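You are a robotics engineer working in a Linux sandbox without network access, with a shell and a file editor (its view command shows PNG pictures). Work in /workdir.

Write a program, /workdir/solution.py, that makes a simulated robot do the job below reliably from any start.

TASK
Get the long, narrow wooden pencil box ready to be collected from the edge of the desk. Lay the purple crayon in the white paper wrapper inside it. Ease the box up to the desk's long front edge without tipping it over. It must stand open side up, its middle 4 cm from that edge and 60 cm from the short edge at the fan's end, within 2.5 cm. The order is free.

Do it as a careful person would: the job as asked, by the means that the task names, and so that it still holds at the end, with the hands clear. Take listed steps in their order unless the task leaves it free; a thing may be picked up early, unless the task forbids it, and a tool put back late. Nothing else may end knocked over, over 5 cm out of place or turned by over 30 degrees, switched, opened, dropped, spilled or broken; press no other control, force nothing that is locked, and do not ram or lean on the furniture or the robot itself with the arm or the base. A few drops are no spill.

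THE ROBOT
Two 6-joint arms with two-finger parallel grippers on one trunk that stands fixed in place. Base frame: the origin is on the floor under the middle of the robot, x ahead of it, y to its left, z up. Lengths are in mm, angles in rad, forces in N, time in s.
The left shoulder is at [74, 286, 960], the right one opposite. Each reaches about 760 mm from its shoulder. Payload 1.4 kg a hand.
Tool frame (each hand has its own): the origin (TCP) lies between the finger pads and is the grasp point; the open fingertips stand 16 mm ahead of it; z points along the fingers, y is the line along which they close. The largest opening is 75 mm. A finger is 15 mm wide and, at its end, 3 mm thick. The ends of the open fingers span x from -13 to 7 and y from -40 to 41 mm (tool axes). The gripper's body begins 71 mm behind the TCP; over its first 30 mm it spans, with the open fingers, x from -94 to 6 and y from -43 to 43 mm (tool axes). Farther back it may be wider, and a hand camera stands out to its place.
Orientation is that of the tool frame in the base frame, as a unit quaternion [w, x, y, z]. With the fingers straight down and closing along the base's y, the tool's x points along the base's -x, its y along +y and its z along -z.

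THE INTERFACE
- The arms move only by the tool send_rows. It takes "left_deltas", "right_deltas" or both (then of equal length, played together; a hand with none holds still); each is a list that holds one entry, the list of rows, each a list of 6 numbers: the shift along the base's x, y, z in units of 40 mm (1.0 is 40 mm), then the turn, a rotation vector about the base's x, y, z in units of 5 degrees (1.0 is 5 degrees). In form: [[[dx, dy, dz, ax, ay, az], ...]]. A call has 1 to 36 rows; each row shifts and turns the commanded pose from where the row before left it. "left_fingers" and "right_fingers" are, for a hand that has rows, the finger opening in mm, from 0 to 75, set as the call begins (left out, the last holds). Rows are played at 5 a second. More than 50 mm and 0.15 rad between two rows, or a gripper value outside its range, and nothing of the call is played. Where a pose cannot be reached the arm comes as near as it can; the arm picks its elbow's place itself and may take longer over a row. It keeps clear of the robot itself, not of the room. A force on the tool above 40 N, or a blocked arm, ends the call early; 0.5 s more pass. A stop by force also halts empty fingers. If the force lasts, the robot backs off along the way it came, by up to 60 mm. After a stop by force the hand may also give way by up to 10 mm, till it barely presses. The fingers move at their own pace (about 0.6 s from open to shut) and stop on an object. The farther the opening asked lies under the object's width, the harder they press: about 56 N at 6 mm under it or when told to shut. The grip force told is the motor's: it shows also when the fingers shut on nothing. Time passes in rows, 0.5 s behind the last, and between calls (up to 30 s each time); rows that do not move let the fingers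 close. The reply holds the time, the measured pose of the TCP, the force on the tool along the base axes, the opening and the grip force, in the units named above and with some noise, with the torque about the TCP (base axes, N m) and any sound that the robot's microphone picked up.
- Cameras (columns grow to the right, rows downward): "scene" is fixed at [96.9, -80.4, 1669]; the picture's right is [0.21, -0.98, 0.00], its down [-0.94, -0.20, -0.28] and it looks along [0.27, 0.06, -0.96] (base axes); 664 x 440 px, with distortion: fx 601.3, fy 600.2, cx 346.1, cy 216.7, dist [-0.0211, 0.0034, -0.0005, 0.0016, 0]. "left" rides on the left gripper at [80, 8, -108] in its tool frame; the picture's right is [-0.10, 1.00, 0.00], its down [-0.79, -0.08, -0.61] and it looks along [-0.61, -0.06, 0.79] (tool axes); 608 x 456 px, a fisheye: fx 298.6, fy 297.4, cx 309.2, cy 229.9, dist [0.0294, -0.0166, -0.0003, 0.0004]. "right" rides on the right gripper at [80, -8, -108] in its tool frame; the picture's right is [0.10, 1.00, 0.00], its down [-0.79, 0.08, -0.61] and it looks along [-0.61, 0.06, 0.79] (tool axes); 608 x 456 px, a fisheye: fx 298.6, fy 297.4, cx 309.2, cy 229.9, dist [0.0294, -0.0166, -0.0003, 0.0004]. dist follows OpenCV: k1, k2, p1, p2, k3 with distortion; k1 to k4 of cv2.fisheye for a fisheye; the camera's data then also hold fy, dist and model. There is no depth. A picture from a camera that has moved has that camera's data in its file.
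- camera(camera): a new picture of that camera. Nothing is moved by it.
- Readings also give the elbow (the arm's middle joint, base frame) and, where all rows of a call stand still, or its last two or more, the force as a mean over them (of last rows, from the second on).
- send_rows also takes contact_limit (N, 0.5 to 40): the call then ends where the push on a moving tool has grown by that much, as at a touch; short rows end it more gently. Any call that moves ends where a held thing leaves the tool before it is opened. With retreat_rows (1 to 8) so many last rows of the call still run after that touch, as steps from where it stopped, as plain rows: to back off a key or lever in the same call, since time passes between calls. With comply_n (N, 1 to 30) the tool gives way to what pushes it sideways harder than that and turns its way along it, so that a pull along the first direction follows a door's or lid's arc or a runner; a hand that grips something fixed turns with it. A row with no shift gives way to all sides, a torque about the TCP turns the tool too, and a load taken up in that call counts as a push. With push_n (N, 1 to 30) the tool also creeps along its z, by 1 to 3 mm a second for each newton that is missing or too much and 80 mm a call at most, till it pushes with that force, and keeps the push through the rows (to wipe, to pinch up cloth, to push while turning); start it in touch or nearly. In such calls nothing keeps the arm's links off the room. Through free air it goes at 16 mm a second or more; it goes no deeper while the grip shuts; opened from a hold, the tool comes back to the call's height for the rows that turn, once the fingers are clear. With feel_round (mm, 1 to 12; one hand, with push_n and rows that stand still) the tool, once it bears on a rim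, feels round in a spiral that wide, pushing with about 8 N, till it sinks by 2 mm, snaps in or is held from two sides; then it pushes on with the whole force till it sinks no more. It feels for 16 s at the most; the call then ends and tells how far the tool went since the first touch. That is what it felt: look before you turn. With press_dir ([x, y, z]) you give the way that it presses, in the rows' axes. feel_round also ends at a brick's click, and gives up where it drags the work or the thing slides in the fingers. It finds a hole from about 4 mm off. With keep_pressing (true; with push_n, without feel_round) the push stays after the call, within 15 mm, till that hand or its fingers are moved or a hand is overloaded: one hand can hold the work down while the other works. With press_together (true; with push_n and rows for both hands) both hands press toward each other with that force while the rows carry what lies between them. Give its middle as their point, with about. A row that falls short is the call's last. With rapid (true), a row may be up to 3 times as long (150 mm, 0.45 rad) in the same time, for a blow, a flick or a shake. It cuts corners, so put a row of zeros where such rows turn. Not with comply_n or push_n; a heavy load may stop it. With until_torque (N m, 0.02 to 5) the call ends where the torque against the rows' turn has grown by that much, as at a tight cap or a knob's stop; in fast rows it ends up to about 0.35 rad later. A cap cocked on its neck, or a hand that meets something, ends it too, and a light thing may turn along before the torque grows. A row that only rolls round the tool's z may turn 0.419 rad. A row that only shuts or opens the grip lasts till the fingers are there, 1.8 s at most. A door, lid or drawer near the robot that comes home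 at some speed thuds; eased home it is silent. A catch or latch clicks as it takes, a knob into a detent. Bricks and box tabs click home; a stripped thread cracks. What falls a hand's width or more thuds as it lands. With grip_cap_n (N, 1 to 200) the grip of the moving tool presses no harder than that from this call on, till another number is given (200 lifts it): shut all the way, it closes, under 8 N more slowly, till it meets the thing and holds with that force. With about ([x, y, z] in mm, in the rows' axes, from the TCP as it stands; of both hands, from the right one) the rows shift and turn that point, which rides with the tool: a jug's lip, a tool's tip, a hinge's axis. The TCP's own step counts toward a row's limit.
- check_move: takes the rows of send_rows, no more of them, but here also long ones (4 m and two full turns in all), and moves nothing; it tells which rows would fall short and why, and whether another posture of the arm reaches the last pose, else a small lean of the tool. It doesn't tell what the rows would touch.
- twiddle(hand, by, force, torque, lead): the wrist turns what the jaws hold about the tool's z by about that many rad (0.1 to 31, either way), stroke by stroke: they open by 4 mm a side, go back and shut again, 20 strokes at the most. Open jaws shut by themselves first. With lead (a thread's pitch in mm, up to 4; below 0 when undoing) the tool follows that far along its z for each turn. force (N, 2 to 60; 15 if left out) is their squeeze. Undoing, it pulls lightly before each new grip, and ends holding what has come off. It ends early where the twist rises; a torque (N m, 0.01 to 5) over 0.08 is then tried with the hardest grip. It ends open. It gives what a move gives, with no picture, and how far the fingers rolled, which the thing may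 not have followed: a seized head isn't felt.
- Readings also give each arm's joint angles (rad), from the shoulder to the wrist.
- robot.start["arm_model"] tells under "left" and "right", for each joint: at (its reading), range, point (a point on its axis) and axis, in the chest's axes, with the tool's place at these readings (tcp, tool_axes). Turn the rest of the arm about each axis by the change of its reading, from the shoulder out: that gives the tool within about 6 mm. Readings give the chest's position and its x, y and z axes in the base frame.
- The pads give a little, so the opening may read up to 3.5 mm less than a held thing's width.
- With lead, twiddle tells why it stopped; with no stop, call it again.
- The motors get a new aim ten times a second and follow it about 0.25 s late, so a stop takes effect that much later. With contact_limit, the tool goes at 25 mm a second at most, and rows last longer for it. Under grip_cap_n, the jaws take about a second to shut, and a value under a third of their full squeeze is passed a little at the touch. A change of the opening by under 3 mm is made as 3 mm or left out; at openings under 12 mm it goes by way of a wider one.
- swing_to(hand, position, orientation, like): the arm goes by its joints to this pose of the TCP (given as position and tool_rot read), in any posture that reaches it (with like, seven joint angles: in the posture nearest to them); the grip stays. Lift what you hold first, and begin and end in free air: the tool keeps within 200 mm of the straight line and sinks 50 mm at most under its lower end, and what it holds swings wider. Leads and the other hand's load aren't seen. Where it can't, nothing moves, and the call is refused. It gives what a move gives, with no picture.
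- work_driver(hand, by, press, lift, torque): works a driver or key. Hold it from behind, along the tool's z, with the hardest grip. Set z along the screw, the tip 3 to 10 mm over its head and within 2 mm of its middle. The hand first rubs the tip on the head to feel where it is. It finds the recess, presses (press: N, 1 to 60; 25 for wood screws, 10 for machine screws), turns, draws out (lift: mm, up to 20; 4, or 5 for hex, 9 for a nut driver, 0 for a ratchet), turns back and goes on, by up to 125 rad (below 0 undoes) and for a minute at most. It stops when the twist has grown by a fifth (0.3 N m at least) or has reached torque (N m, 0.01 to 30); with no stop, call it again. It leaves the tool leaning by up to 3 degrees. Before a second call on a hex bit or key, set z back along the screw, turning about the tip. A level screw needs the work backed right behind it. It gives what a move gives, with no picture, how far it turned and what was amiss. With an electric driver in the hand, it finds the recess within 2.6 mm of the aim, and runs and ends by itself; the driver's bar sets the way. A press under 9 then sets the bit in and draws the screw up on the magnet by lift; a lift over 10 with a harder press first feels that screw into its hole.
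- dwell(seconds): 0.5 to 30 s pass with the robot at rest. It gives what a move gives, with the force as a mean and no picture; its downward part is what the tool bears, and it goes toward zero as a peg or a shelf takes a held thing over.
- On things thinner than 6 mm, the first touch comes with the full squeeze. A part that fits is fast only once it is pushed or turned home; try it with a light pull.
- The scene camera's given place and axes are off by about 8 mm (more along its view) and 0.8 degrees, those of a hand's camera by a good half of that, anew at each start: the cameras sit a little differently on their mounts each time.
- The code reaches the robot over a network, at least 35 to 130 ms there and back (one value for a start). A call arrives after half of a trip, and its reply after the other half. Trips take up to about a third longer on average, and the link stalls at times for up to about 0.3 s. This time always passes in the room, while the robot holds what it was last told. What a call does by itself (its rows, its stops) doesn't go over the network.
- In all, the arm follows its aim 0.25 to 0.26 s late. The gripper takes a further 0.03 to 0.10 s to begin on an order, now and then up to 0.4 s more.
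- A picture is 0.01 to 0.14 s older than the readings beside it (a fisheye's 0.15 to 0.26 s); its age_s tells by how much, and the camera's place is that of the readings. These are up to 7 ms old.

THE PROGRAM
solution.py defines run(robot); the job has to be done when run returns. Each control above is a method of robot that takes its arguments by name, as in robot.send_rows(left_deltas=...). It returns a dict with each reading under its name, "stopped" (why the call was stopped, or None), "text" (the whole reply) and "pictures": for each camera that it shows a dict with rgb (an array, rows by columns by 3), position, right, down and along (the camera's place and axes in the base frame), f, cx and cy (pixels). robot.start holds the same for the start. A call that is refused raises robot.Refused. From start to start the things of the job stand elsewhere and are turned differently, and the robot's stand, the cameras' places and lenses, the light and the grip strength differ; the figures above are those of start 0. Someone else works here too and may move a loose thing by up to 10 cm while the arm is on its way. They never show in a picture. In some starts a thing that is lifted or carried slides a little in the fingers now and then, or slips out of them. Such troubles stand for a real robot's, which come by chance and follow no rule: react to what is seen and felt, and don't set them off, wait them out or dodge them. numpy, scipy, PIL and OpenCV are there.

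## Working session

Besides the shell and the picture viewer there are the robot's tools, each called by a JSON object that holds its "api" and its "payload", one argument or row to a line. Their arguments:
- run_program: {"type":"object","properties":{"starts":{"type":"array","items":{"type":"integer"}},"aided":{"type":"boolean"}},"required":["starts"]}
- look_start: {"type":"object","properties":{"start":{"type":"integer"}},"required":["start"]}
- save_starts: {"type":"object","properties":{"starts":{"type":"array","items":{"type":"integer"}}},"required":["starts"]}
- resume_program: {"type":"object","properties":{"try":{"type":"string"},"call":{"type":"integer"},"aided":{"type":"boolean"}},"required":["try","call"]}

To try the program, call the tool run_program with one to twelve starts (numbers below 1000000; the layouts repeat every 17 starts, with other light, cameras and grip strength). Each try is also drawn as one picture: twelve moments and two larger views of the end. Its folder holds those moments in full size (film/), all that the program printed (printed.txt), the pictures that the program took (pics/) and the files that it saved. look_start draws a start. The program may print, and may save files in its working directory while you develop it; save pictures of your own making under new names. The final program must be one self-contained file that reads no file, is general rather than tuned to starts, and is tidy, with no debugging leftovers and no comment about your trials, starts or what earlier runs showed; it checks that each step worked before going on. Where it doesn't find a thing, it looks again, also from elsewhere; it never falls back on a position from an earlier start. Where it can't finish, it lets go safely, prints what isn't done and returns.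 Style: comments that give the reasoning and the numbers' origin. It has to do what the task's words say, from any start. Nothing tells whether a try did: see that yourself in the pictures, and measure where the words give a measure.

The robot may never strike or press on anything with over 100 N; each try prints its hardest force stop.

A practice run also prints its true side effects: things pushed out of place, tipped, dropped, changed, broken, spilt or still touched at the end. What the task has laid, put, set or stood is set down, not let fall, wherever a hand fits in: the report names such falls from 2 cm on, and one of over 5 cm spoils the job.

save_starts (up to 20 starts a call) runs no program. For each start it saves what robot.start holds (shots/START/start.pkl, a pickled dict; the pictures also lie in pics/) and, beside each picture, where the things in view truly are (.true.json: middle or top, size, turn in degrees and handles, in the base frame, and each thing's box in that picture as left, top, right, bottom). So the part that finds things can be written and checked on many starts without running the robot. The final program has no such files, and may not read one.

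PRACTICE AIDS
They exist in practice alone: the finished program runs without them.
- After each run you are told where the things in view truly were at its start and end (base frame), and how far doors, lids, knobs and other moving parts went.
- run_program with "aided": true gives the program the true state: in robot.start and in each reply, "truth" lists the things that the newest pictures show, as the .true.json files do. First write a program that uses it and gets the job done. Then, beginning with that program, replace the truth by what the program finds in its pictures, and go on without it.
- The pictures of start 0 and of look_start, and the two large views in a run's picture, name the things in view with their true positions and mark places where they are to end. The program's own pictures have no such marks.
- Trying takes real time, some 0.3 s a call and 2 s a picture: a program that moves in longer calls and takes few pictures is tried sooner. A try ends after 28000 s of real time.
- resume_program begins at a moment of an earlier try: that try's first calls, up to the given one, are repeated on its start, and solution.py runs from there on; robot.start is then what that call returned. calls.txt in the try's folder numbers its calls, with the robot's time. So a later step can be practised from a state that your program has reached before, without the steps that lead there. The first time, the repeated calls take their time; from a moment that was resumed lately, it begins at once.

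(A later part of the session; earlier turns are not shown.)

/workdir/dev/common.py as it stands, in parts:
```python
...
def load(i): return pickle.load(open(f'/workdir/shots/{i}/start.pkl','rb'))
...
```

View /workdir/dev/m1.png

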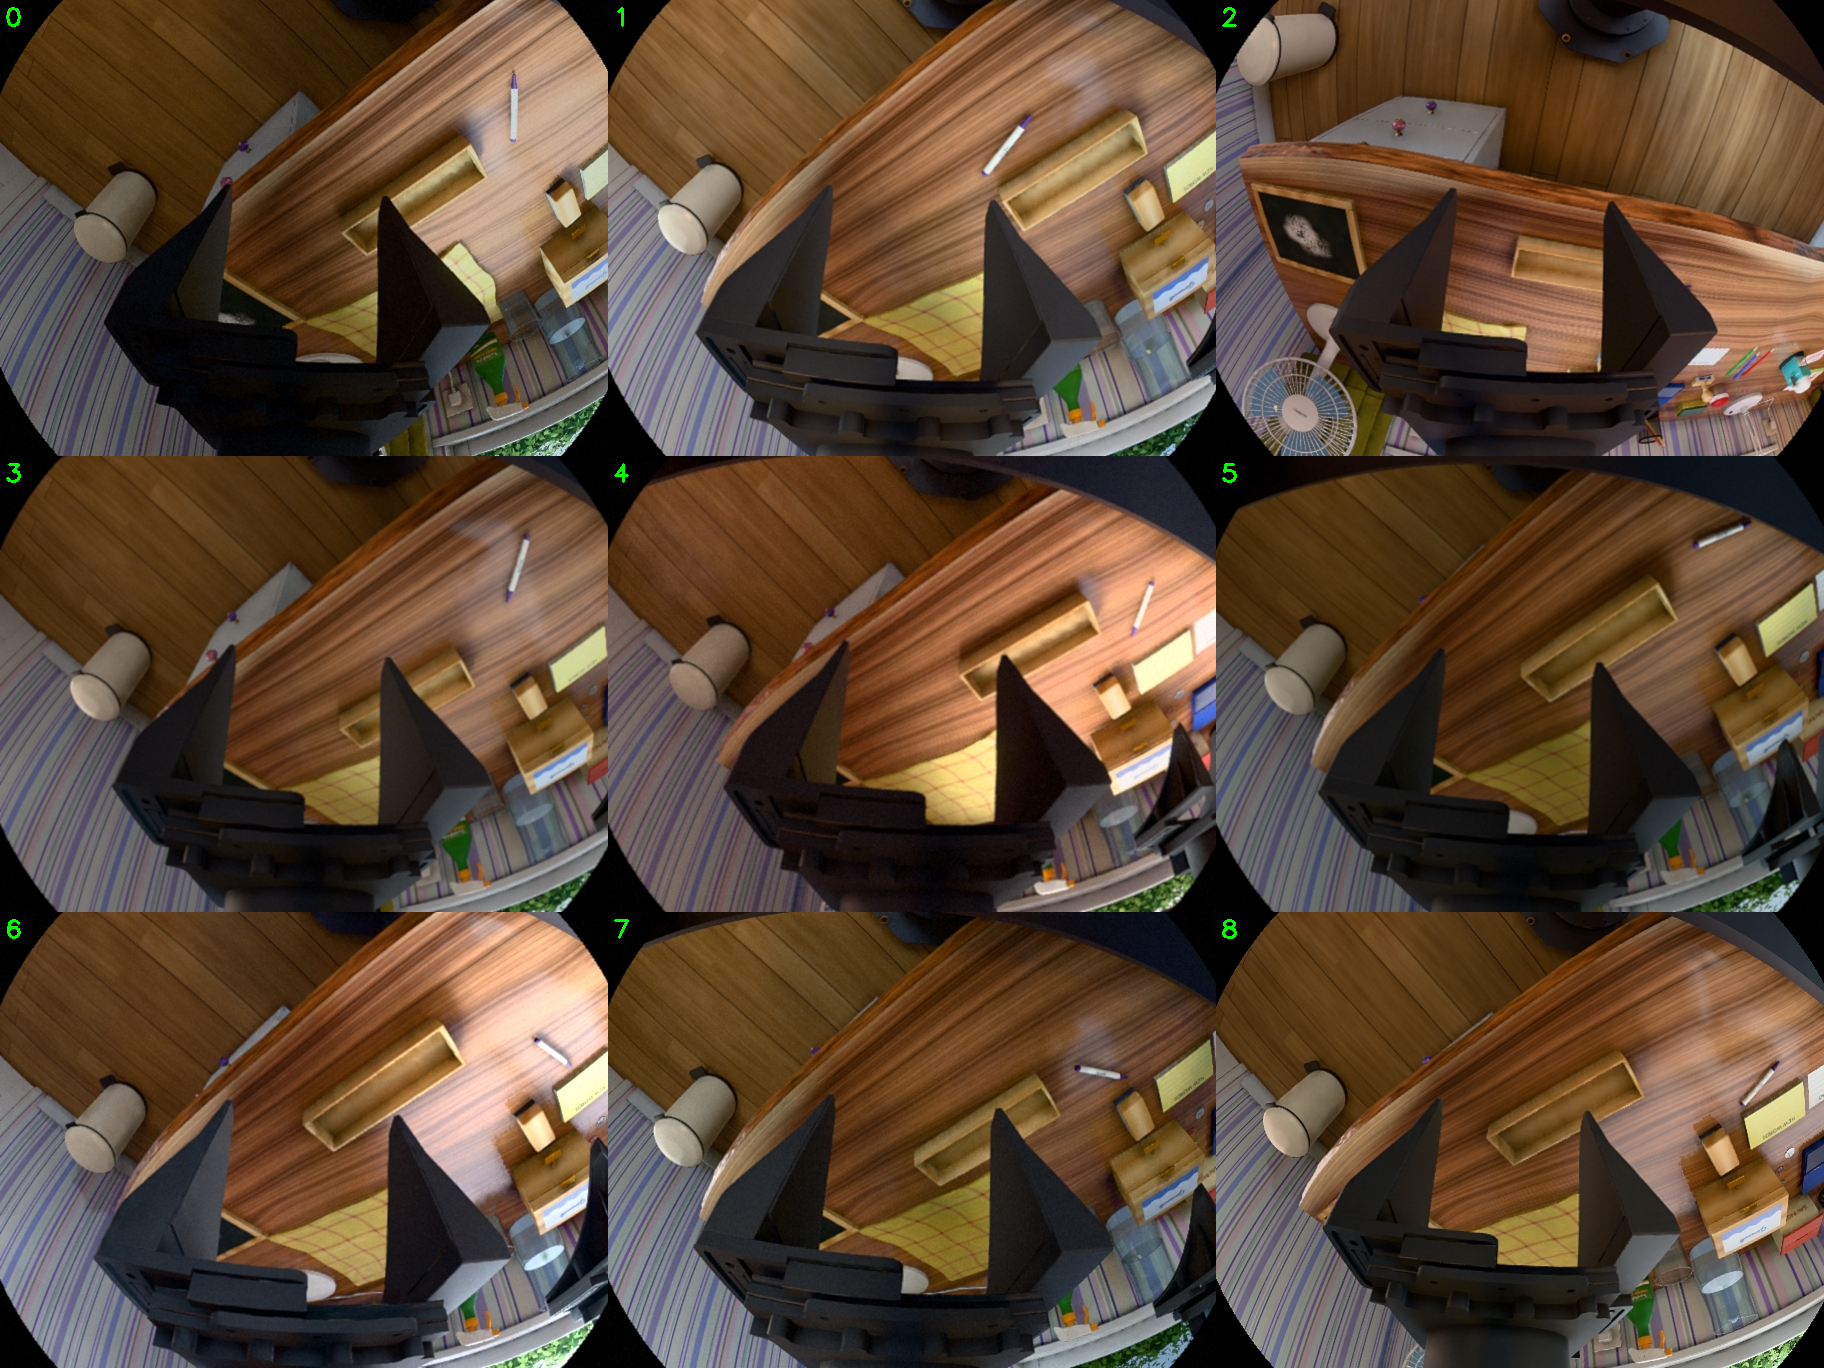

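View /workdir/dev/m2.png

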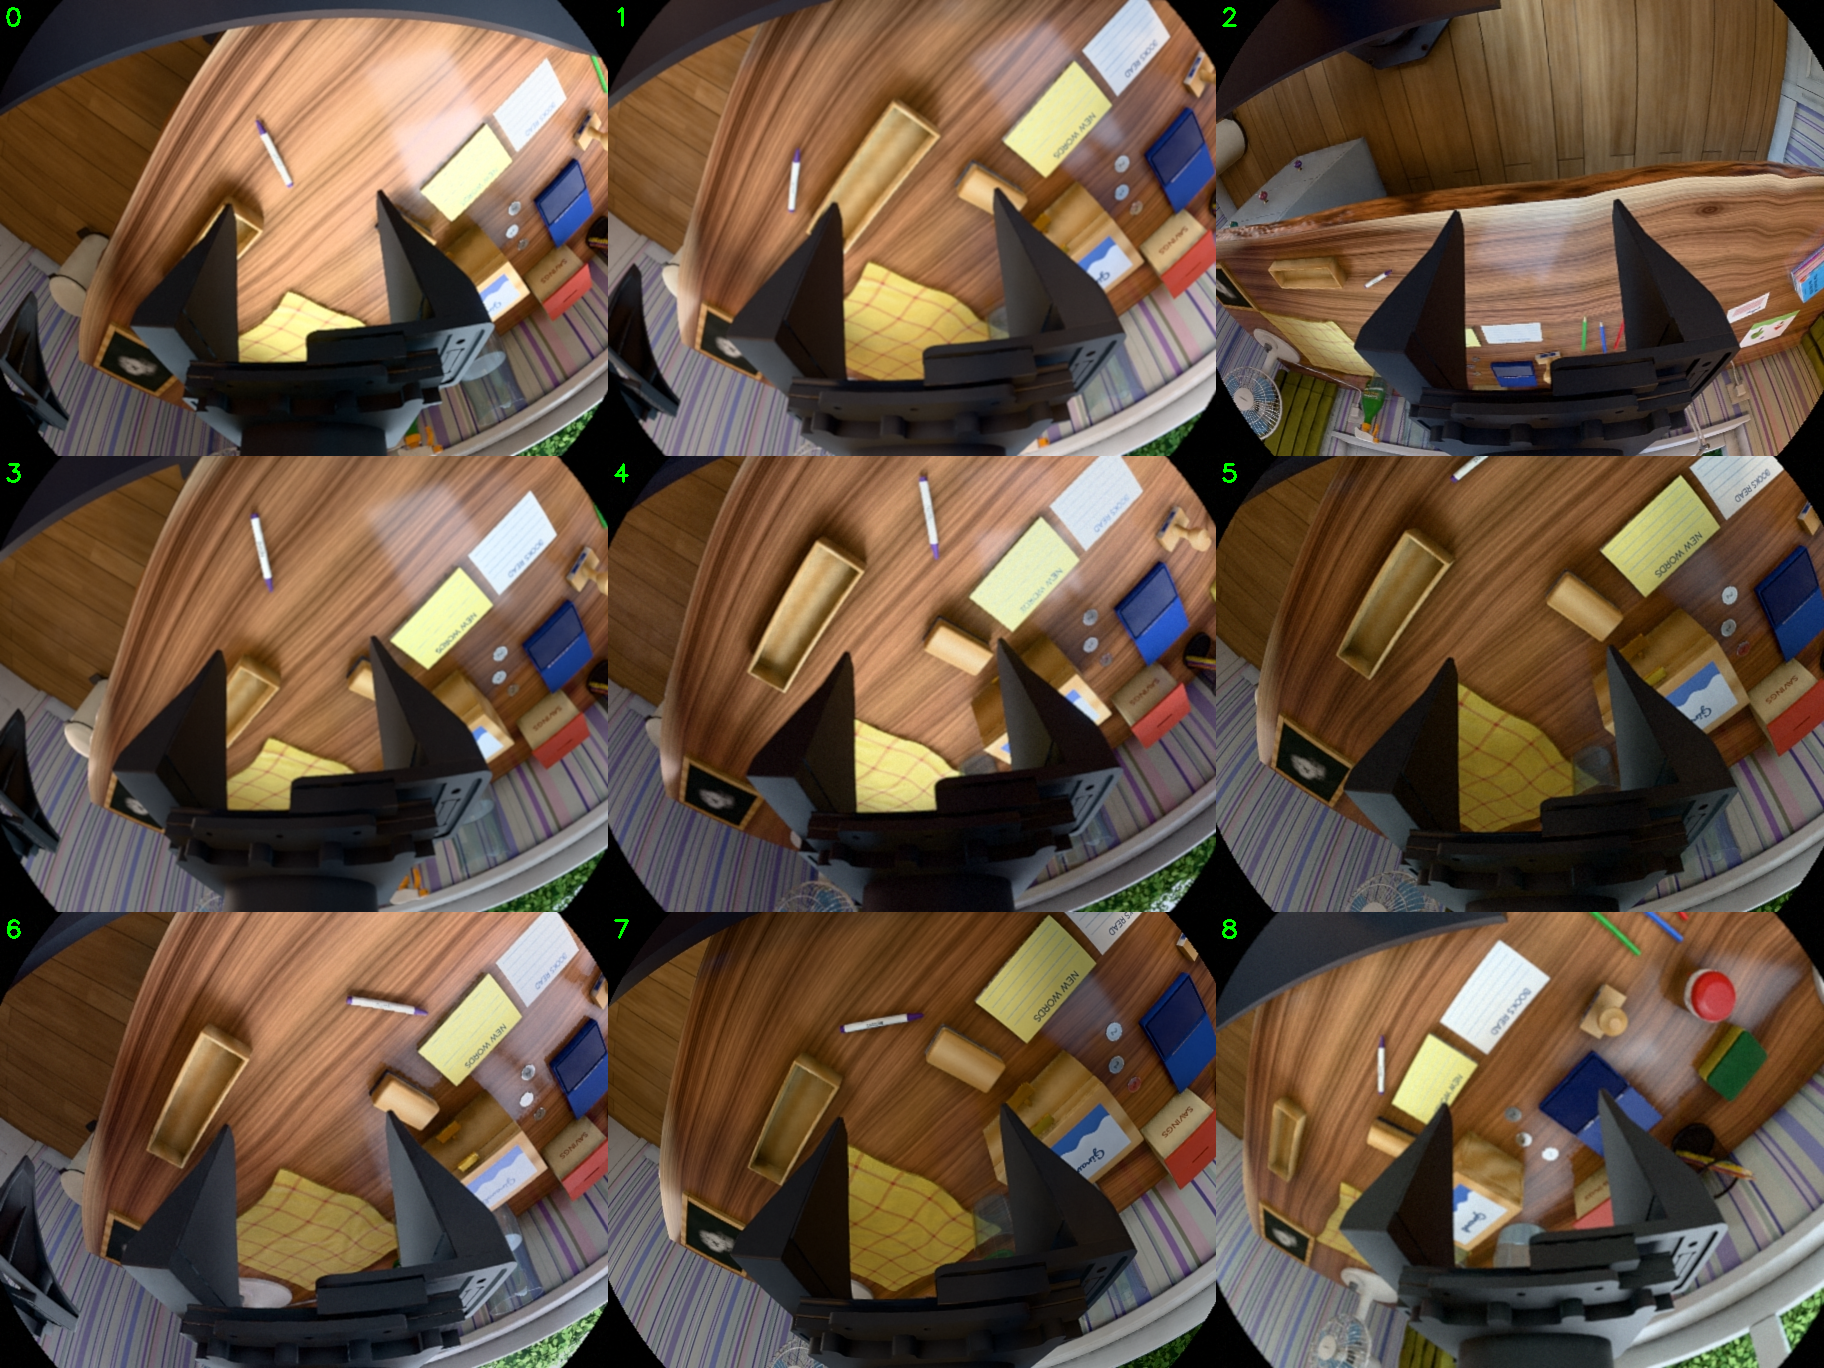

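```bash
cd /workdir/dev; python3 - <<'E'
from common import *
for i in range(17):
    s=load(i)
    for c in ['scene','left','right']:
        p=s['pictures'][c]
        print(i,c,p['rgb'].shape,p['f'],p['fy'],p['cx'],p['cy'],p['dist'],p['model'])
s=load(0)
m=s['arm_model']['left']
P=np.array(m['point']);print(np.linalg.norm(np.diff(P,axis=0),axis=1))
E
```

```text
0 scene (440, 664, 3) 601.3 600.2 346.1 216.7 [-0.0211  0.0034 -0.0005  0.0016  0.    ] radial
0 left (456, 608, 3) 298.6 297.4 309.2 229.9 [ 0.0294 -0.0166 -0.0003  0.0004] fisheye
0 right (456, 608, 3) 298.6 297.4 309.2 229.9 [ 0.0294 -0.0166 -0.0003  0.0004] fisheye
1 scene (440, 664, 3) 600.7 599.6 346.1 216.7 [-0.0211  0.0034 -0.0005  0.0016  0.    ] radial
1 left (456, 608, 3) 298.6 297.4 309.2 229.9 [ 0.0294 -0.0166 -0.0003  0.0004] fisheye
1 right (456, 608, 3) 298.6 297.4 309.2 229.9 [ 0.0294 -0.0166 -0.0003  0.0004] fisheye
2 scene (440, 664, 3) 601.3 600.2 346.1 216.7 [-0.0211  0.0034 -0.0005  0.0016  0.    ] radial
2 left (456, 608, 3) 298.6 297.4 309.2 229.9 [ 0.0294 -0.0166 -0.0003  0.0004] fisheye
2 right (456, 608, 3) 298.6 297.4 309.2 229.9 [ 0.0294 -0.0166 -0.0003  0.0004] fisheye
3 scene (440, 664, 3) 490.3 489.3 346.1 216.7 [-0.0211  0.0034 -0.0005  0.0016  0.    ] radial
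3 left (456, 608, 3) 298.6 297.4 309.2 229.9 [ 0.0294 -0.0166 -0.0003  0.0004] fisheye
3 right (456, 608, 3) 298.6 297.4 309.2 229.9 [ 0.0294 -0.0166 -0.0003  0.0004] fisheye
4 scene (440, 664, 3) 601.3 600.2 346.1 216.7 [-0.0211  0.0034 -0.0005  0.0016  0.    ] radial
4 left (456, 608, 3) 298.6 297.4 309.2 229.9 [ 0.0294 -0.0166 -0.0003  0.0004] fisheye
4 right (456, 608, 3) 298.6 297.4 309.2 229.9 [ 0.0294 -0.0166 -0.0003  0.0004] fisheye
5 scene (440, 664, 3) 592.8 591.7 346.1 216.7 [-0.0211  0.0034 -0.0005  0.0016  0.    ] radial
5 left (456, 608, 3) 298.6 297.4 309.2 229.9 [ 0.0294 -0.0166 -0.0003  0.0004] fisheye
5 right (456, 608, 3) 298.6 297.4 309.2 229.9 [ 0.0294 -0.0166 -0.0003  0.0004] fisheye
6 scene (440, 664, 3) 535.1 534.0 346.1 216.7 [-0.0211  0.0034 -0.0005  0.0016  0.    ] radial
6 left (456, 608, 3) 298.6 297.4 309.2 229.9 [ 0.0294 -0.0166 -0.0003  0.0004] fisheye
6 right (456, 608, 3) 298.6 297.4 309.2 229.9 [ 0.0294 -0.0166 -0.0003  0.0004] fisheye
7 scene (440, 664, 3) 601.3 600.2 346.1 216.7 [-0.0211  0.0034 -0.0005  0.0016  0.    ] radial
7 left (456, 608, 3) 298.6 297.4 309.2 229.9 [ 0.0294 -0.0166 -0.0003  0.0004] fisheye
7 right (456, 608, 3) 298.6 297.4 309.2 229.9 [ 0.0294 -0.0166 -0.0003  0.0004] fisheye
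8 scene (440, 664, 3) 583.9 582.8 346.1 216.7 [-0.0211  0.0034 -0.0005  0.0016  0.    ] radial
8 left (456, 608, 3) 298.6 297.4 309.2 229.9 [ 0.0294 -0.0166 -0.0003  0.0004] fisheye
8 right (456, 608, 3) 298.6 297.4 309.2 229.9 [ 0.0294 -0.0166 -0.0003  0.0004] fisheye
9 scene (440, 664, 3) 601.3 600.2 346.1 216.7 [-0.0211  0.0034 -0.0005  0.0016  0.    ] radial
9 left (456, 608, 3) 298.6 297.4 309.2 229.9 [ 0.0294 -0.0166 -0.0003  0.0004] fisheye
9 right (456, 608, 3) 298.6 297.4 309.2 229.9 [ 0.0294 -0.0166 -0.0003  0.0004] fisheye
10 scene (440, 664, 3) 601.3 600.2 346.1 216.7 [-0.0211  0.0034 -0.0005  0.0016  0.    ] radial
10 left (456, 608, 3) 298.6 297.4 309.2 229.9 [ 0.0294 -0.0166 -0.0003  0.0004] fisheye
10 right (456, 608, 3) 298.6 297.4 309.2 229.9 [ 0.0294 -0.0166 -0.0003  0.0004] fisheye
11 scene (440, 664, 3) 601.3 600.2 346.1 216.7 [-0.0211  0.0034 -0.0005  0.0016  0.    ] radial
11 left (456, 608, 3) 298.6 297.4 309.2 229.9 [ 0.0294 -0.0166 -0.0003  0.0004] fisheye
11 right (456, 608, 3) 298.6 297.4 309.2 229.9 [ 0.0294 -0.0166 -0.0003  0.0004] fisheye
12 scene (440, 664, 3) 601.3 600.2 346.1 216.7 [-0.0211  0.0034 -0.0005  0.0016  0.    ] radial
12 left (456, 608, 3) 298.6 297.4 309.2 229.9 [ 0.0294 -0.0166 -0.0003  0.0004] fisheye
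12 right (456, 608, 3) 298.6 297.4 309.2 229.9 [ 0.0294 -0.0166 -0.0003  0.0004] fisheye
13 scene (440, 664, 3) 601.3 600.2 346.1 216.7 [-0.0211  0.0034 -0.0005  0.0016  0.    ] radial
13 left (456, 608, 3) 298.6 297.4 309.2 229.9 [ 0.0294 -0.0166 -0.0003  0.0004] fisheye
13 right (456, 608, 3) 298.6 297.4 309.2 229.9 [ 0.0294 -0.0166 -0.0003  0.0004] fisheye
14 scene (440, 664, 3) 601.3 600.2 346.1 216.7 [-0.0211  0.0034 -0.0005  0.0016  0.    ] radial
14 left (456, 608, 3) 298.6 297.4 309.2 229.9 [ 0.0294 -0.0166 -0.0003  0.0004] fisheye
14 right (456, 608, 3) 298.6 297.4 309.2 229.9 [ 0.0294 -0.0166 -0.0003  0.0004] fisheye
15 scene (440, 664, 3) 601.3 600.2 346.1 216.7 [-0.0211  0.0034 -0.0005  0.0016  0.    ] radial
15 left (456, 608, 3) 298.6 297.4 309.2 229.9 [ 0.0294 -0.0166 -0.0003  0.0004] fisheye
15 right (456, 608, 3) 298.6 297.4 309.2 229.9 [ 0.0294 -0.0166 -0.0003  0.0004] fisheye
16 scene (440, 664, 3) 601.3 600.2 346.1 216.7 [-0.0211  0.0034 -0.0005  0.0016  0.    ] radial
16 left (456, 608, 3) 298.6 297.4 309.2 229.9 [ 0.0294 -0.0166 -0.0003  0.0004] fisheye
16 right (456, 608, 3) 298.6 297.4 309.2 229.9 [ 0.0294 -0.0166 -0.0003  0.0004] fisheye
[ 45.53438261   0.         264.0138254  252.21540397  83.84396222
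  52.98320489]
```

```bash
cd /workdir; cat > solution.py <<'E'
import numpy as np, pickle, time
from scipy.spatial.transform import Rotation as Rot
LOG=[]
def qR(q): return Rot.from_quat([q[1],q[2],q[3],q[0]]).as_matrix()
def down(yaw,lean=0):
    return Rot.from_euler('z',yaw).as_matrix()@Rot.from_euler('y',-lean).as_matrix()@np.diag([-1.,1,-1])
def run(robot):
    st={'r':robot.start}
    T={t['name']+('T' if 'top' in t else ''):t for t in robot.start['truth']}
    def show(tag,r,h):
        print(tag,'t',r['time'],r[h+'_position'],r[h+'_tool_rot'],'F',r[h+'_force'],'open',r[h+'_opening'],r[h+'_gripper_force'],'stopped',r['stopped'],'pics',list(r.get('pictures',{})))
    def go(h,p,R,step=30,tag='',**kw):
        r=st['r'];p0=np.array(r[h+'_position']);R0=qR(r[h+'_tool_rot'])
        d=np.array(p)-p0;w=Rot.from_matrix(R@R0.T).as_rotvec()
        n=int(max(1,np.ceil(np.linalg.norm(d)/step),np.ceil(np.linalg.norm(w)/0.12)))
        rows=[[*(d/n/40),*(np.degrees(w)/n/5)]]*n
        t=time.time()
        r=robot.send_rows(**{h+'_deltas':[rows]},**kw);st['r']=r
        show(tag+' go %s n=%d (%.1fs)'%(np.round(p),n,time.time()-t),r,h)
        print('    rot err',np.round(np.degrees(Rot.from_matrix(qR(r[h+'_tool_rot'])@R.T).as_rotvec()),2))
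        return r
    def pic(c,tag):
        t=time.time()
        r=robot.camera(camera=c);LOG.append((tag,c,r));print('pic',time.time()-t,list(r.keys()))
    r=go('left',[270,450,1020],down(0));print(r['text'])
    go('left',[270,450,1020],down(0))
    go('left',[270,450,1020],down(0))
    go('right',[250,-450,1020],down(0))
    pic('scene','clear')
    c=np.array(T['crayon']['centre']);y=np.radians((T['crayon']['yaw']+90)%180-90)
    print(robot.check_move(left_deltas=[[[0,0,-1,0,0,0],[10,0,0,0,0,0]]]))
    go('left',[c[0],c[1],1000],down(y))
    for z in (900,840,810):
        go('left',[c[0],c[1],z],down(y),left_fingers=36)
        go('left',[c[0],c[1],z],down(y))
        r=robot.dwell(seconds=1);st['r']=r;show('dwell',r,'left')
        pic('left','crayon%d'%z)
    for k in range(9):
        r=robot.send_rows(left_deltas=[[[0,0,-.1,0,0,0]]*1+[[0]*6]*2]);st['r']=r;show('step',r,'left')
    r=robot.send_rows(left_deltas=[[[0,0,-.05,0,0,0]]*8],contact_limit=5);st['r']=r;show('touch',r,'left');print(r['text'])
    pic('left','touch')
    r=robot.send_rows(left_deltas=[[[0]*6]*5],left_fingers=0,grip_cap_n=15);st['r']=r;show('close',r,'left')
    pic('left','closed')
    for k in range(3):
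        r=robot.send_rows(left_deltas=[[[0,0,.1,0,0,0]]*2+[[0]*6]*2]);st['r']=r;show('up',r,'left')
    p=np.array(r['left_position'])
    go('left',p+[0,0,30],down(y))
    pic('left','lifted')
    b=np.array(T['pencil box']['centre']);yb=np.radians((T['pencil box']['yaw']+90)%180-90)
    go('left',[b[0],b[1],840],down(yb))
    go('left',[b[0],b[1],840],down(yb))
    pic('left','overbox')
    pic('scene','overbox')
    go('left',[b[0],b[1],900],down(yb))
    pic('left','overbox')
    pickle.dump(LOG,open('log.pkl','wb'))
E
```

```text
(no output)
```

{"api": "run_program", "payload": {
  "starts": [0],
  "aided": true
}}

```text
start 0: the program ran to its end; ended at 48 s after 43 calls; force stops 0; side effects: none; picture: runs/004_start0/film.png
truly, at the start (base frame, mm): crayon middle [310.0, 42.0, 764.0], turned -161.0 degrees; pencil box top [449.0, -74.0, 764.0], turned 135.0 degrees; pencil box middle [449.0, -74.0, 775.0], turned 135.0 degrees; walnut desk top [389.0, 346.0, 760.0], turned 45.0 degrees; felt board eraser middle [435.0, 209.0, 776.0], turned 53.0 degrees; notepad middle [354.0, 297.0, 764.0], turned -43.0 degrees; winding key middle [480.0, 267.0, 796.0], turned to -0.0 degrees (shut 0.0, open 1440.0); music box lid middle [530.0, 318.0, 850.0], turned to -0.0 degrees (shut 0.0, open 100.0); reading record card middle [251.0, 399.0, 760.0], turned -45.0 degrees; music box middle [530.0, 318.0, 797.0], turned 45.0 degrees; coin middle [417.0, 403.0, 761.0], turned 45.0 degrees; coin middle [463.0, 414.0, 761.0], turned 75.0 degrees
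truly, at the end (base frame, mm): crayon middle [360.0, 14.0, 764.0], turned -162.0 degrees; pencil box top [449.0, -74.0, 764.0], turned 135.0 degrees; pencil box middle [449.0, -74.0, 775.0], turned 135.0 degrees; walnut desk top [389.0, 346.0, 760.0], turned 45.0 degrees; felt board eraser middle [435.0, 209.0, 776.0], turned 53.0 degrees; winding key middle [480.0, 267.0, 796.0], turned to -0.0 degrees (shut 0.0, open 1440.0); notepad middle [354.0, 297.0, 764.0], turned -43.0 degrees; checked duster middle [757.0, 37.0, 763.0], its own corners [[751.0, -210.0, 763.0], [985.0, 19.0, 764.0], [766.0, 261.0, 765.0], [533.0, 33.0, 764.0]], 100% lying open; music box lid middle [530.0, 318.0, 850.0], turned to -0.0 degrees (shut 0.0, open 100.0); music box middle [530.0, 318.0, 797.0], turned 45.0 degrees; tumbler middle [693.0, 240.0, 806.0], turned -45.0 degrees
truly, parts that move: winding key turns from 0 (shut) to 1440 (open) degrees: -0 at the start, -0 to -0 on the way, -0 at the end; music box lid turns from 0 (shut) to 100 (open) degrees: -0 at the start, -0 to -0 on the way, -0 at the end; dial turns from 0 (shut) to 355 (open) degrees: 0 at the start, 0 to 0 on the way, 0 at the end; ink pad lid turns from 0 (shut) to 180 (open) degrees: 180 at the start, 180 to 180 on the way, 180 at the end
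.1, 41.8, 780.4]
left_tool_rot: [-0.003, -0.165, 0.986, 0.002]
left_force: [0.4, -0.7, 1.1]
left_torque: [0.02, 0.02, -0.01]
left_opening: 36.0
left_gripper_force: 0.0
left_joint angles: [0.695, 0.648, 0.0, 1.801, 0.7, 1.569, 1.028]
left_elbow: [198.0, 185.0, 1170.9]
right_position: [248.3, -451.2, 1019.4]
right_tool_rot: [0.0, -0.001, 1.0, -0.003]
right_force: [0.1, 0.2, 0.9]
right_torque: [-0.03, -0.01, -0.02]
right_opening: 75.0
right_gripper_force: 0.0
right_joint angles: [-0.572, 0.026, 0.0, 1.642, 1.47, 1.578, -0.576]
right_elbow: [82.8, -315.1, 1223.8]
left joints allow a turn about the tool's z of: [3.142, -0.873]
chest position: [-0.1, -0.1, 960.1]
chest axes: [[1.0, 0.0, 0.0], [0.0, 1.0, 0.0], [0.0, 0.0, 1.0]]
stopped in row 6 (left hand): the force on the tool changed by as much as was asked; the commanded pose now lies on the row's line, as far along as the tool got
pic 1.4237091541290283 ['stopped', 'text', 'taken', 'truth', 'pictures']
close t 38.7 [312.1, 40.6, 779.4] [0.0, -0.165, 0.986, -0.003] F [1.6, -0.5, 0.8] open 0.0 0.0 stopped None pics []
pic 1.5948188304901123 ['stopped', 'text', 'taken', 'truth', 'pictures']
up t 40.2 [308.5, 44.0, 781.0] [-0.005, -0.165, 0.986, 0.004] F [0.8, -0.4, -1.7] open 0.0 0.1 stopped None pics []
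up t 41.6 [308.0, 43.5, 789.2] [-0.006, -0.164, 0.986, 0.006] F [0.1, 0.4, -0.8] open 0.0 0.0 stopped None pics []
up t 43.1 [306.8, 44.1, 795.6] [-0.009, -0.164, 0.986, 0.008] F [0.4, -0.1, -2.2] open 0.0 0.0 stopped None pics []
 go [307.  44. 826.] n=1 (1.0s) t 43.9 [308.9, 43.4, 827.3] [0.002, -0.166, 0.986, -0.002] F [1.1, -2.1, -2.3] open 0.0 0.0 stopped None pics []
    rot err [-0.19 -0.26  0.11]
pic 1.7535960674285889 ['stopped', 'text', 'taken', 'truth', 'pictures']
 go [449. -74. 840.] n=10 (2.6s) t 46.0 [423.4, -46.0, 844.5] [0.044, 0.21, 0.976, -0.027] F [-6.7, 7.0, -0.6] open 0.0 0.0 stopped None pics []
    rot err [-4.82 -3.5  20.7 ]
 go [449. -74. 840.] n=4 (1.1s) t 46.8 [424.4, -52.7, 842.6] [0.052, 0.216, 0.974, -0.031] F [-4.0, 3.0, -1.0] open 0.0 0.0 stopped None pics []
    rot err [-5.6  -4.17 19.97]
pic 1.5819075107574463 ['stopped', 'text', 'taken', 'truth', 'pictures']
pic 0.9268088340759277 ['stopped', 'text', 'taken', 'truth', 'pictures']
 go [449. -74. 900.] n=4 (1.1s) t 47.9 [424.4, -52.8, 842.6] [0.052, 0.216, 0.974, -0.031] F [-3.3, 2.7, -0.9] open 0.0 0.0 stopped None pics []
    rot err [-5.6  -4.17 19.97]
pic 1.3015754222869873 ['stopped', 'text', 'taken', 'truth', 'pictures']
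```

```bash
cd /workdir/runs/004_start0; ls . pics film; cat printed.txt | cut -c1-260; cat calls.txt | cut -c1-200
```

```text
.:
calls.txt
film
film.png
log.pkl
pics
printed.txt
solution.py

film:
00_0s.png
01_5s.png
02_8s.png
03_13s.png
04_19s.png
05_25s.png
06_25s.png
07_31s.png
08_39s.png
09_44s.png
10_47s.png
11_48s.png

pics:
000_left.json
000_left.png
000_right.json
000_right.png
000_scene.json
000_scene.png
006_scene.json
006_scene.png
013_left.json
013_left.png
018_left.json
018_left.png
022_left.json
022_left.png
035_left.json
035_left.png
038_left.json
038_left.png
044_left.json
044_left.png
047_left.json
047_left.png
048_scene.json
048_scene.png
050_left.json
050_left.png
 go [ 270  450 1020] n=14 (4.2s) t 3.4 [271.0, 449.2, 1019.2] [0.002, -0.003, 1.0, 0.005] F [0.1, -0.9, -0.9] open 75.0 0.0 stopped None pics []
    rot err [ 0.57 -0.23  0.34]
time: 3.4
left_position: [271.0, 449.2, 1019.2]
left_tool_rot: [0.002, -0.003, 1.0, 0.005]
left_force: [0.1, -0.9, -0.9]
left_torque: [0.08, -0.02, 0.06]
left_opening: 75.0
left_gripper_force: 0.0
left_joint angles: [-0.525, 0.091, 0.0, 1.574, 1.47, 1.578, -0.522]
left_elbow: [97.8, 322.1, 1223.1]
right_position: [328.9, -216.4, 981.0]
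right_tool_rot: [-0.002, 0.001, 1.0, 0.003]
right_force: [-0.2, -0.4, 0.5]
right_torque: [-0.02, -0.02, 0.0]
right_opening: 75.0
right_gripper_force: 0.0
right_joint angles: [0.257, 0.199, 0.0, 1.604, 1.34, 1.564, 0.258]
right_elbow: [130.0, -282.0, 1219.1]
left joints allow a turn about the tool's z of: [1.571, -2.793]
chest position: [-0.1, -0.1, 960.1]
chest axes: [[1.0, 0.0, 0.0], [0.0, 1.0, 0.0], [0.0, 0.0, 1.0]]
 go [ 270  450 1020] n=1 (1.0s) t 4.2 [269.8, 449.9, 1020.1] [-0.001, 0.001, 1.0, -0.001] F [-3.0, -2.5, -2.4] open 75.0 0.1 stopped None pics []
    rot err [-0.11  0.11 -0.11]
 go [ 270  450 1020] n=1 (1.0s) t 5.0 [269.8, 449.9, 1020.1] [-0.001, 0.001, 1.0, -0.001] F [-2.3, -2.2, -1.8] open 75.0 0.1 stopped None pics []
    rot err [-0.11  0.11 -0.11]
 go [ 250 -450 1020] n=9 (3.6s) t 7.5 [248.1, -451.1, 1019.3] [-0.001, -0.001, 1.0, -0.003] F [-3.7, 2.7, -3.7] open 75.0 0.1 stopped None pics []
    rot err [-0.34  0.11  0.11]
pic 0.9980423450469971 ['stopped', 'text', 'taken', 'truth', 'pictures']
{'stopped': None, 'text': 'left hand would fall short: row 2 (row 2: joint 4 at its end (1 is at the shoulder); short by 250.0 mm and 0.0 rad; no clear posture reaches the last pose from here)', 'left hand would fall short': 'row 2 (row 2: joint 4 at its end (
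 go [ 310.   42. 1000.] n=14 (4.1s) t 11.2 [314.5, 41.7, 1002.0] [0.01, -0.166, 0.986, -0.015] F [-5.8, 6.8, -4.5] open 75.0 0.0 stopped None pics []
    rot err [-1.51 -1.41  0.11]
 go [310.  42. 900.] n=4 (1.6s) t 12.6 [309.0, 43.4, 903.4] [-0.005, -0.164, 0.986, 0.005] F [1.1, -0.2, 1.6] open 36.0 0.1 stopped None pics []
    rot err [ 0.47  0.66 -0.11]
 go [310.  42. 900.] n=1 (0.7s) t 13.4 [309.2, 42.9, 898.0] [-0.003, -0.164, 0.986, 0.003] F [0.6, -0.6, 1.5] open 36.0 0.2 stopped None pics []
    rot err [ 0.28  0.4  -0.11]
dwell t 15.0 [309.2, 43.0, 898.0] [-0.003, -0.164, 0.986, 0.003] F [0.0, -0.1, 2.2] open 36.0 0.1 stopped None pics []
pic 1.3676512241363525 ['stopped', 'text', 'taken', 'truth', 'pictures']
 go [310.  42. 840.] n=2 (1.2s) t 16.2 [308.9, 40.4, 842.4] [0.002, -0.168, 0.986, -0.001] F [0.4, 0.1, 1.7] open 36.0 0.0 stopped None pics []
    rot err [-0.08 -0.24  0.34]
 go [310.  42. 840.] n=1 (1.2s) t 17.0 [309.5, 41.7, 840.1] [0.002, -0.166, 0.986, 0.0] F [-2.3, 0.9, 1.6] open 36.0 0.1 stopped None pics []
    rot err [ 0.04 -0.23  0.11]
dwell t 18.6 [309.3, 41.7, 840.0] [0.001, -0.165, 0.986, -0.001] F [0.0, 1.1, 0.0] open 36.0 0.0 stopped None pics []
pic 1.5723295211791992 ['stopped', 'text', 'taken', 'truth', 'pictures']
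 go [310.  42. 810.] n=2 (1.4s) t 19.7 [311.6, 40.3, 809.7] [0.002, -0.165, 0.986, -0.001] F [-0.6, -0.6, 1.8] open 36.0 0.1 stopped None pics []
    rot err [-0.08 -0.25  0.  ]
 go [310.  42. 810.] n=1 (1.0s) t 20.6 [308.9, 42.7, 808.9] [-0.002, -0.166, 0.986, 0.003] F [-2.4, 0.8, 1.2] open 36.0 0.1 stopped None pics []
    rot err [0.3  0.28 0.11]
dwell t 22.2 [308.9, 42.7, 808.9] [-0.002, -0.166, 0.986, 0.003] F [-1.4, 0.3, 1.0] open 36.0 0.0 stopped None pics []
pic 1.19801926612854 ['stopped', 'text', 'taken', 'truth', 'pictures']
step t 23.5 [309.5, 42.4, 806.3] [-0.002, -0.166, 0.986, 0.002] F [-0.9, -0.9, 1.6] open 36.0 0.1 stopped None pics []
step t 24.7 [309.3, 42.2, 801.9] [-0.002, -0.166, 0.986, 0.003] F [0.4, 0.0, 1.9] open 36.0 0.1 stopped None pics []
step t 25.9 [309.5, 42.1, 798.4] [-0.002, -0.166, 0.986, 0.003] F [-0.6, -0.2, 1.7] open 36.0 0.0 stopped None pics []
step t 27.2 [309.8, 42.4, 794.4] [-0.002, -0.166, 0.986, 0.003] F [0.0, -0.1, 1.7] open 36.0 0.1 stopped None pics []
step t 28.4 [310.2, 42.4, 790.3] [-0.003, -0.166, 0.986, 0.004] F [-0.6, -0.9, 1.9] open 36.0 0.1 stopped None pics []
step t 29.6 [310.0, 42.1, 785.9] [-0.002, -0.166, 0.986, 0.003] F [0.2, -0.3, 1.7] open 36.0 0.1 stopped None pics []
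step t 30.8 [310.3, 42.3, 782.0] [-0.002, -0.166, 0.986, 0.003] F [-0.1, -0.2, 1.7] open 36.0 0.0 stopped None pics []
step t 32.0 [310.3, 42.1, 779.8] [-0.002, -0.166, 0.986, 0.002] F [-0.2, 0.0, 4.8] open 36.0 0.1 stopped None pics []
step t 33.2 [310.5, 41.9, 779.4] [-0.002, -0.166, 0.986, 0.001] F [-1.1, -0.1, 4.5] open 36.0 0.1 stopped None pics []
touch t 35.0 [310.1, 41.8, 780.4] [-0.003, -0.165, 0.986, 0.002] F [0.4, -0.7, 1.1] open 36.0 0.0 stopped stopped in row 6 (left hand): the force on the tool changed by as much as was asked; the commanded pose now lies on the row's line, as far along as the to
time: 35.0
left_position: [310.1, 41.8, 780.4]
left_tool_rot: [-0.003, -0.165, 0.986, 0.002]
left_force: [0.4, -0.7, 1.1]
left_torque: [0.02, 0.02, -0.01]
left_opening: 36.0
left_gripper_force: 0.0
left_joint angles: [0.695, 0.648, 0.0, 1.801, 0.7, 1.569, 1.028]
left_elbow: [198.0, 185.0, 1170.9]
right_position: [248.3, -451.2, 1019.4]
right_tool_rot: [0.0, -0.001, 1.0, -0.003]
right_force: [0.1, 0.2, 0.9]
right_torque: [-0.03, -0.01, -0.02]
right_opening: 75.0
right_gripper_force: 0.0
right_joint angles: [-0.572, 0.026, 0.0, 1.642, 1.47, 1.578, -0.576]
right_elbow: [82.8, -315.1, 1223.8]
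left joints allow a turn about the tool's z of: [3.142, -0.873]
chest position: [-0.1, -0.1, 960.1]
chest axes: [[1.0, 0.0, 0.0], [0.0, 1.0, 0.0], [0.0, 0.0, 1.0]]
stopped in row 6 (left hand): the force on the tool changed by as much as was asked; the commanded pose now lies on the row's line, as far along as the tool got
pic 1.4237091541290283 ['stopped', 'text', 'taken', 'truth', 'pictures']
close t 38.7 [312.1, 40.6, 779.4] [0.0, -0.165, 0.986, -0.003] F [1.6, -0.5, 0.8] open 0.0 0.0 stopped None pics []
pic 1.5948188304901123 ['stopped', 'text', 'taken', 'truth', 'pictures']
up t 40.2 [308.5, 44.0, 781.0] [-0.005, -0.165, 0.986, 0.004] F [0.8, -0.4, -1.7] open 0.0 0.1 stopped None pics []
up t 41.6 [308.0, 43.5, 789.2] [-0.006, -0.164, 0.986, 0.006] F [0.1, 0.4, -0.8] open 0.0 0.0 stopped None pics []
up t 43.1 [306.8, 44.1, 795.6] [-0.009, -0.164, 0.986, 0.008] F [0.4, -0.1, -2.2] open 0.0 0.0 stopped None pics []
 go [307.  44. 826.] n=1 (1.0s) t 43.9 [308.9, 43.4, 827.3] [0.002, -0.166, 0.986, -0.002] F [1.1, -2.1, -2.3] open 0.0 0.0 stopped None pics []
    rot err [-0.19 -0.26  0.11]
pic 1.7535960674285889 ['stopped', 'text', 'taken', 'truth', 'pictures']
 go [449. -74. 840.] n=10 (2.6s) t 46.0 [423.4, -46.0, 844.5] [0.044, 0.21, 0.976, -0.027] F [-6.7, 7.0, -0.6] open 0.0 0.0 stopped None pics []
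    rot err [-4.82 -3.5  20.7 ]
 go [449. -74. 840.] n=4 (1.1s) t 46.8 [424.4, -52.7, 842.6] [0.052, 0.216, 0.974, -0.031] F [-4.0, 3.0, -1.0] open 0.0 0.0 stopped None pics []
    rot err [-5.6  -4.17 19.97]
pic 1.5819075107574463 ['stopped', 'text', 'taken', 'truth', 'pictures']
pic 0.9268088340759277 ['stopped', 'text', 'taken', 'truth', 'pictures']
 go [449. -74. 900.] n=4 (1.1s) t 47.9 [424.4, -52.8, 842.6] [0.052, 0.216, 0.974, -0.031] F [-3.3, 2.7, -0.9] open 0.0 0.0 stopped None pics []
    rot err [-5.6  -4.17 19.97]
pic 1.3015754222869873 ['stopped', 'text', 'taken', 'truth', 'pictures']
1 3.4 s send_rows
2 4.2 s send_rows
3 5.0 s send_rows
4 7.5 s send_rows
5 7.7 s camera
6 7.8 s check_move
7 11.2 s send_rows
8 12.6 s send_rows
9 13.4 s send_rows
10 15.0 s dwell
11 15.2 s camera
12 16.2 s send_rows
13 17.0 s send_rows
14 18.6 s dwell
15 18.7 s camera
16 19.7 s send_rows
17 20.6 s send_rows
18 22.2 s dwell
19 22.3 s camera
20 23.5 s send_rows
21 24.7 s send_rows
22 25.9 s send_rows
23 27.2 s send_rows
24 28.4 s send_rows
25 29.6 s send_rows
26 30.8 s send_rows
27 32.0 s send_rows
28 33.2 s send_rows
29 35.0 s send_rows
30 35.1 s camera
31 38.7 s send_rows
32 38.8 s camera
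33 40.2 s send_rows
34 41.6 s send_rows
35 43.1 s send_rows
36 43.9 s send_rows
37 44.0 s camera
38 46.0 s send_rows
39 46.8 s send_rows
40 46.9 s camera
41 47.1 s camera
42 47.9 s send_rows
43 48.0 s camera
```

View /workdir/runs/004_start0/film.png

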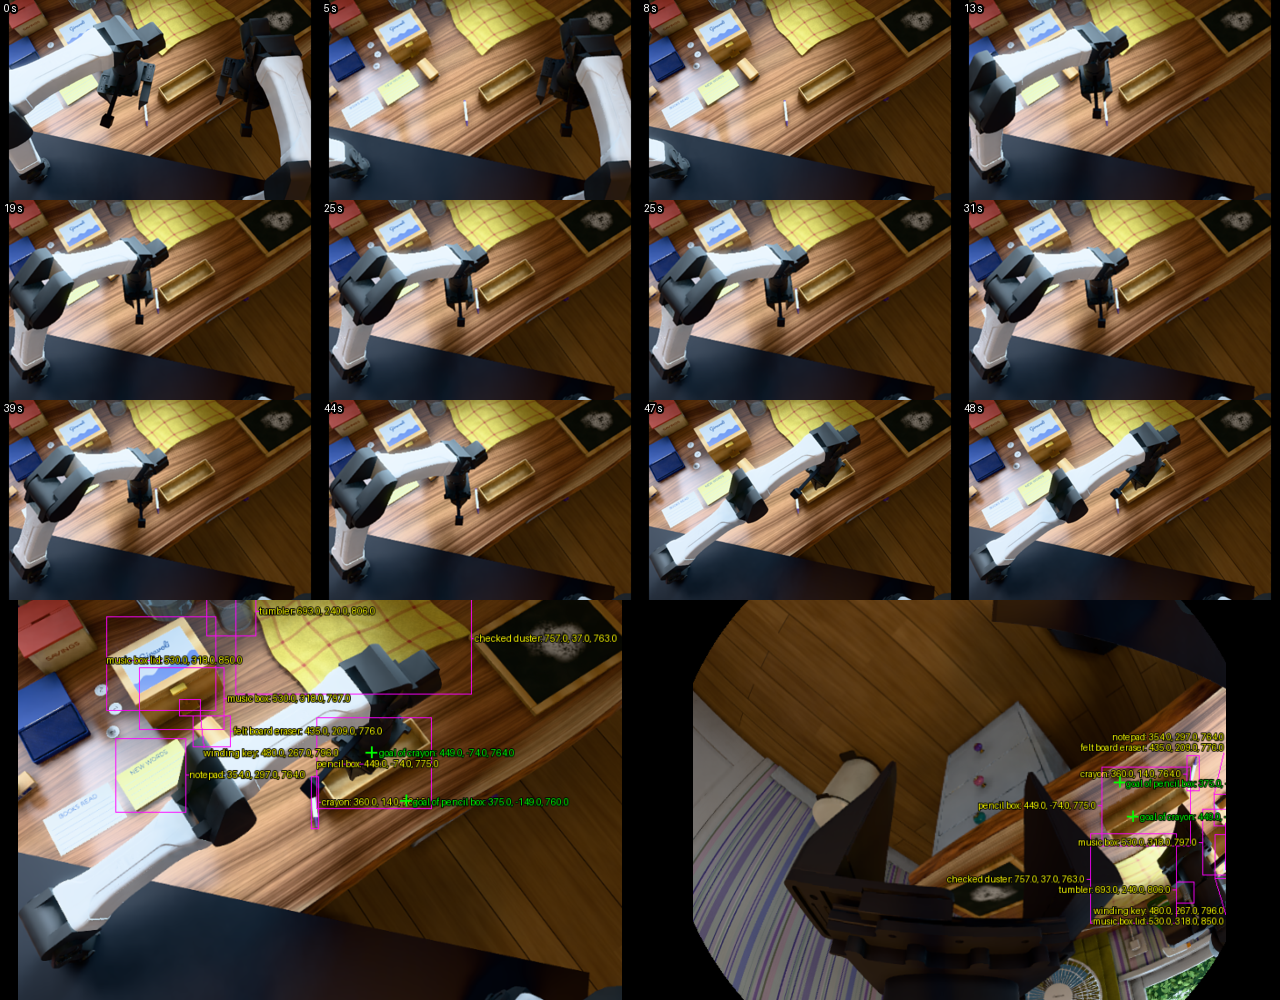

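```bash
cd /workdir/runs/004_start0; python3 - <<'E'
import cv2,numpy as np,pickle
ims=[cv2.imread(f'pics/{n}_left.png') for n in ['013','018','022','035','038','047']]
cv2.imwrite('/workdir/dev/m1.png',np.vstack([np.hstack(ims[:3]),np.hstack(ims[3:])]))
L=pickle.load(open('log.pkl','rb'))
print(L[1][2]['text'],L[1][2]['taken'])
E
grep -o "'left hand would fall short.*" printed.txt
```

```text
taken 
'left hand would fall short: row 2 (row 2: joint 4 at its end (1 is at the shoulder); short by 250.0 mm and 0.0 rad; no clear posture reaches the last pose from here)', 'left hand would fall short': 'row 2 (row 2: joint 4 at its end (1 is at the shoulder); short by 250.0 mm and 0.0 rad; no clear posture reaches the last pose from here)', 'truth': [{'name': 'crayon', 'centre': [310.0, 42.0, 764.0], 'size': [92.0, 8.0, 8.0], 'yaw': -161.0, 'tilt': 0, 'foot_top_z': [760.0, 768.0]}, {'name': 'pencil box', 'top': [449.0, -74.0, 764.0], 'size': [192.0, 52.0], 'yaw': 135.0}, {'name': 'pencil box', 'centre': [449.0, -74.0, 775.0], 'size': [200.0, 60.0, 30.0], 'yaw': 135.0, 'tilt': 0, 'foot_top_z': [760.0, 790.0]}, {'name': 'walnut desk', 'top': [389.0, 346.0, 760.0], 'size': [720.0, 1440.0], 'yaw': 45.0}, {'name': 'rubber stamp', 'centre': [276.0, 530.0, 799.0], 'size': [62.0, 32.0, 78.0], 'yaw': -33.0, 'tilt': 0, 'foot_top_z': [760.0, 838.0]}, {'name': 'reading record card', 'centre': [251.0, 399.0, 760.0], 'size': [127.0, 76.0, 0.0], 'yaw': -45.0, 'tilt': 0, 'foot_top_z': [760.0, 760.0]}, {'name': 'ink pad', 'centre': [392.0, 505.0, 767.0], 'size': [72.0, 110.0, 14.0], 'yaw': 45.0, 'tilt': 0, 'foot_top_z': [760.0, 774.0]}, {'name': 'coloured pencil', 'centre': [153.0, 527.0, 763.0], 'size': [148.0, 8.0, 7.0], 'yaw': -135.0, 'tilt': 0, 'foot_top_z': [760.0, 767.0]}, {'name': 'coin',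 'centre': [417.0, 403.0, 761.0], 'size': [24.0, 24.0, 2.0], 'yaw': 45.0, 'tilt': 0, 'foot_top_z': [760.0, 762.0]}, {'name': 'notepad', 'centre': [354.0, 297.0, 764.0], 'size': [127.0, 76.0, 9.0], 'yaw': -43.0, 'tilt': 0, 'foot_top_z': [760.0, 769.0]}, {'name': 'dial', 'centre': [248.0, 658.0, 808.0], 'moves': 'turns', 'axis': [0.0, 0.0, -1.0], 'pivot': [248.0, 658.0, 799.0], 'now': 0.0, 'shut_open': [0.0, 355.0]}, {'name': 'coin', 'centre': [463.0, 414.0, 761.0], 'size': [24.0, 24.0, 2.0], 'yaw': 75.0, 'tilt': 0, 'foot_top_z': [760.0, 762.0]}, {'name': 'coloured pencil', 'centre': [139.0, 577.0, 763.0], 'size': [148.0, 8.0, 7.0], 'yaw': -127.0, 'tilt': 0, 'foot_top_z': [760.0, 767.0]}, {'name': 'ink pad lid', 'centre': [445.0, 558.0, 772.0], 'handles': [[471.0, 584.0, 772.0]], 'moves': 'turns', 'axis': [-0.71, 0.71, 0.0], 'pivot': [418.0, 531.0, 774.0], 'now': 180.0, 'shut_open': [0.0, 180.0]}, {'name': 'music box lid', 'centre': [530.0, 318.0, 850.0], 'handles': [[486.0, 274.0, 845.0]], 'moves': 'turns', 'axis': [-0.71, 0.71, 0.0], 'pivot': [570.0, 358.0, 835.0], 'now': -0.0, 'shut_open': [0.0, 100.0]}, {'name': 'reading timer', 'centre': [248.0, 658.0, 777.0], 'size': [62.0, 62.0, 34.0], 'yaw': -45.0, 'tilt': 0, 'foot_top_z': [760.0, 794.0]}], 'pictures': {}}
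```

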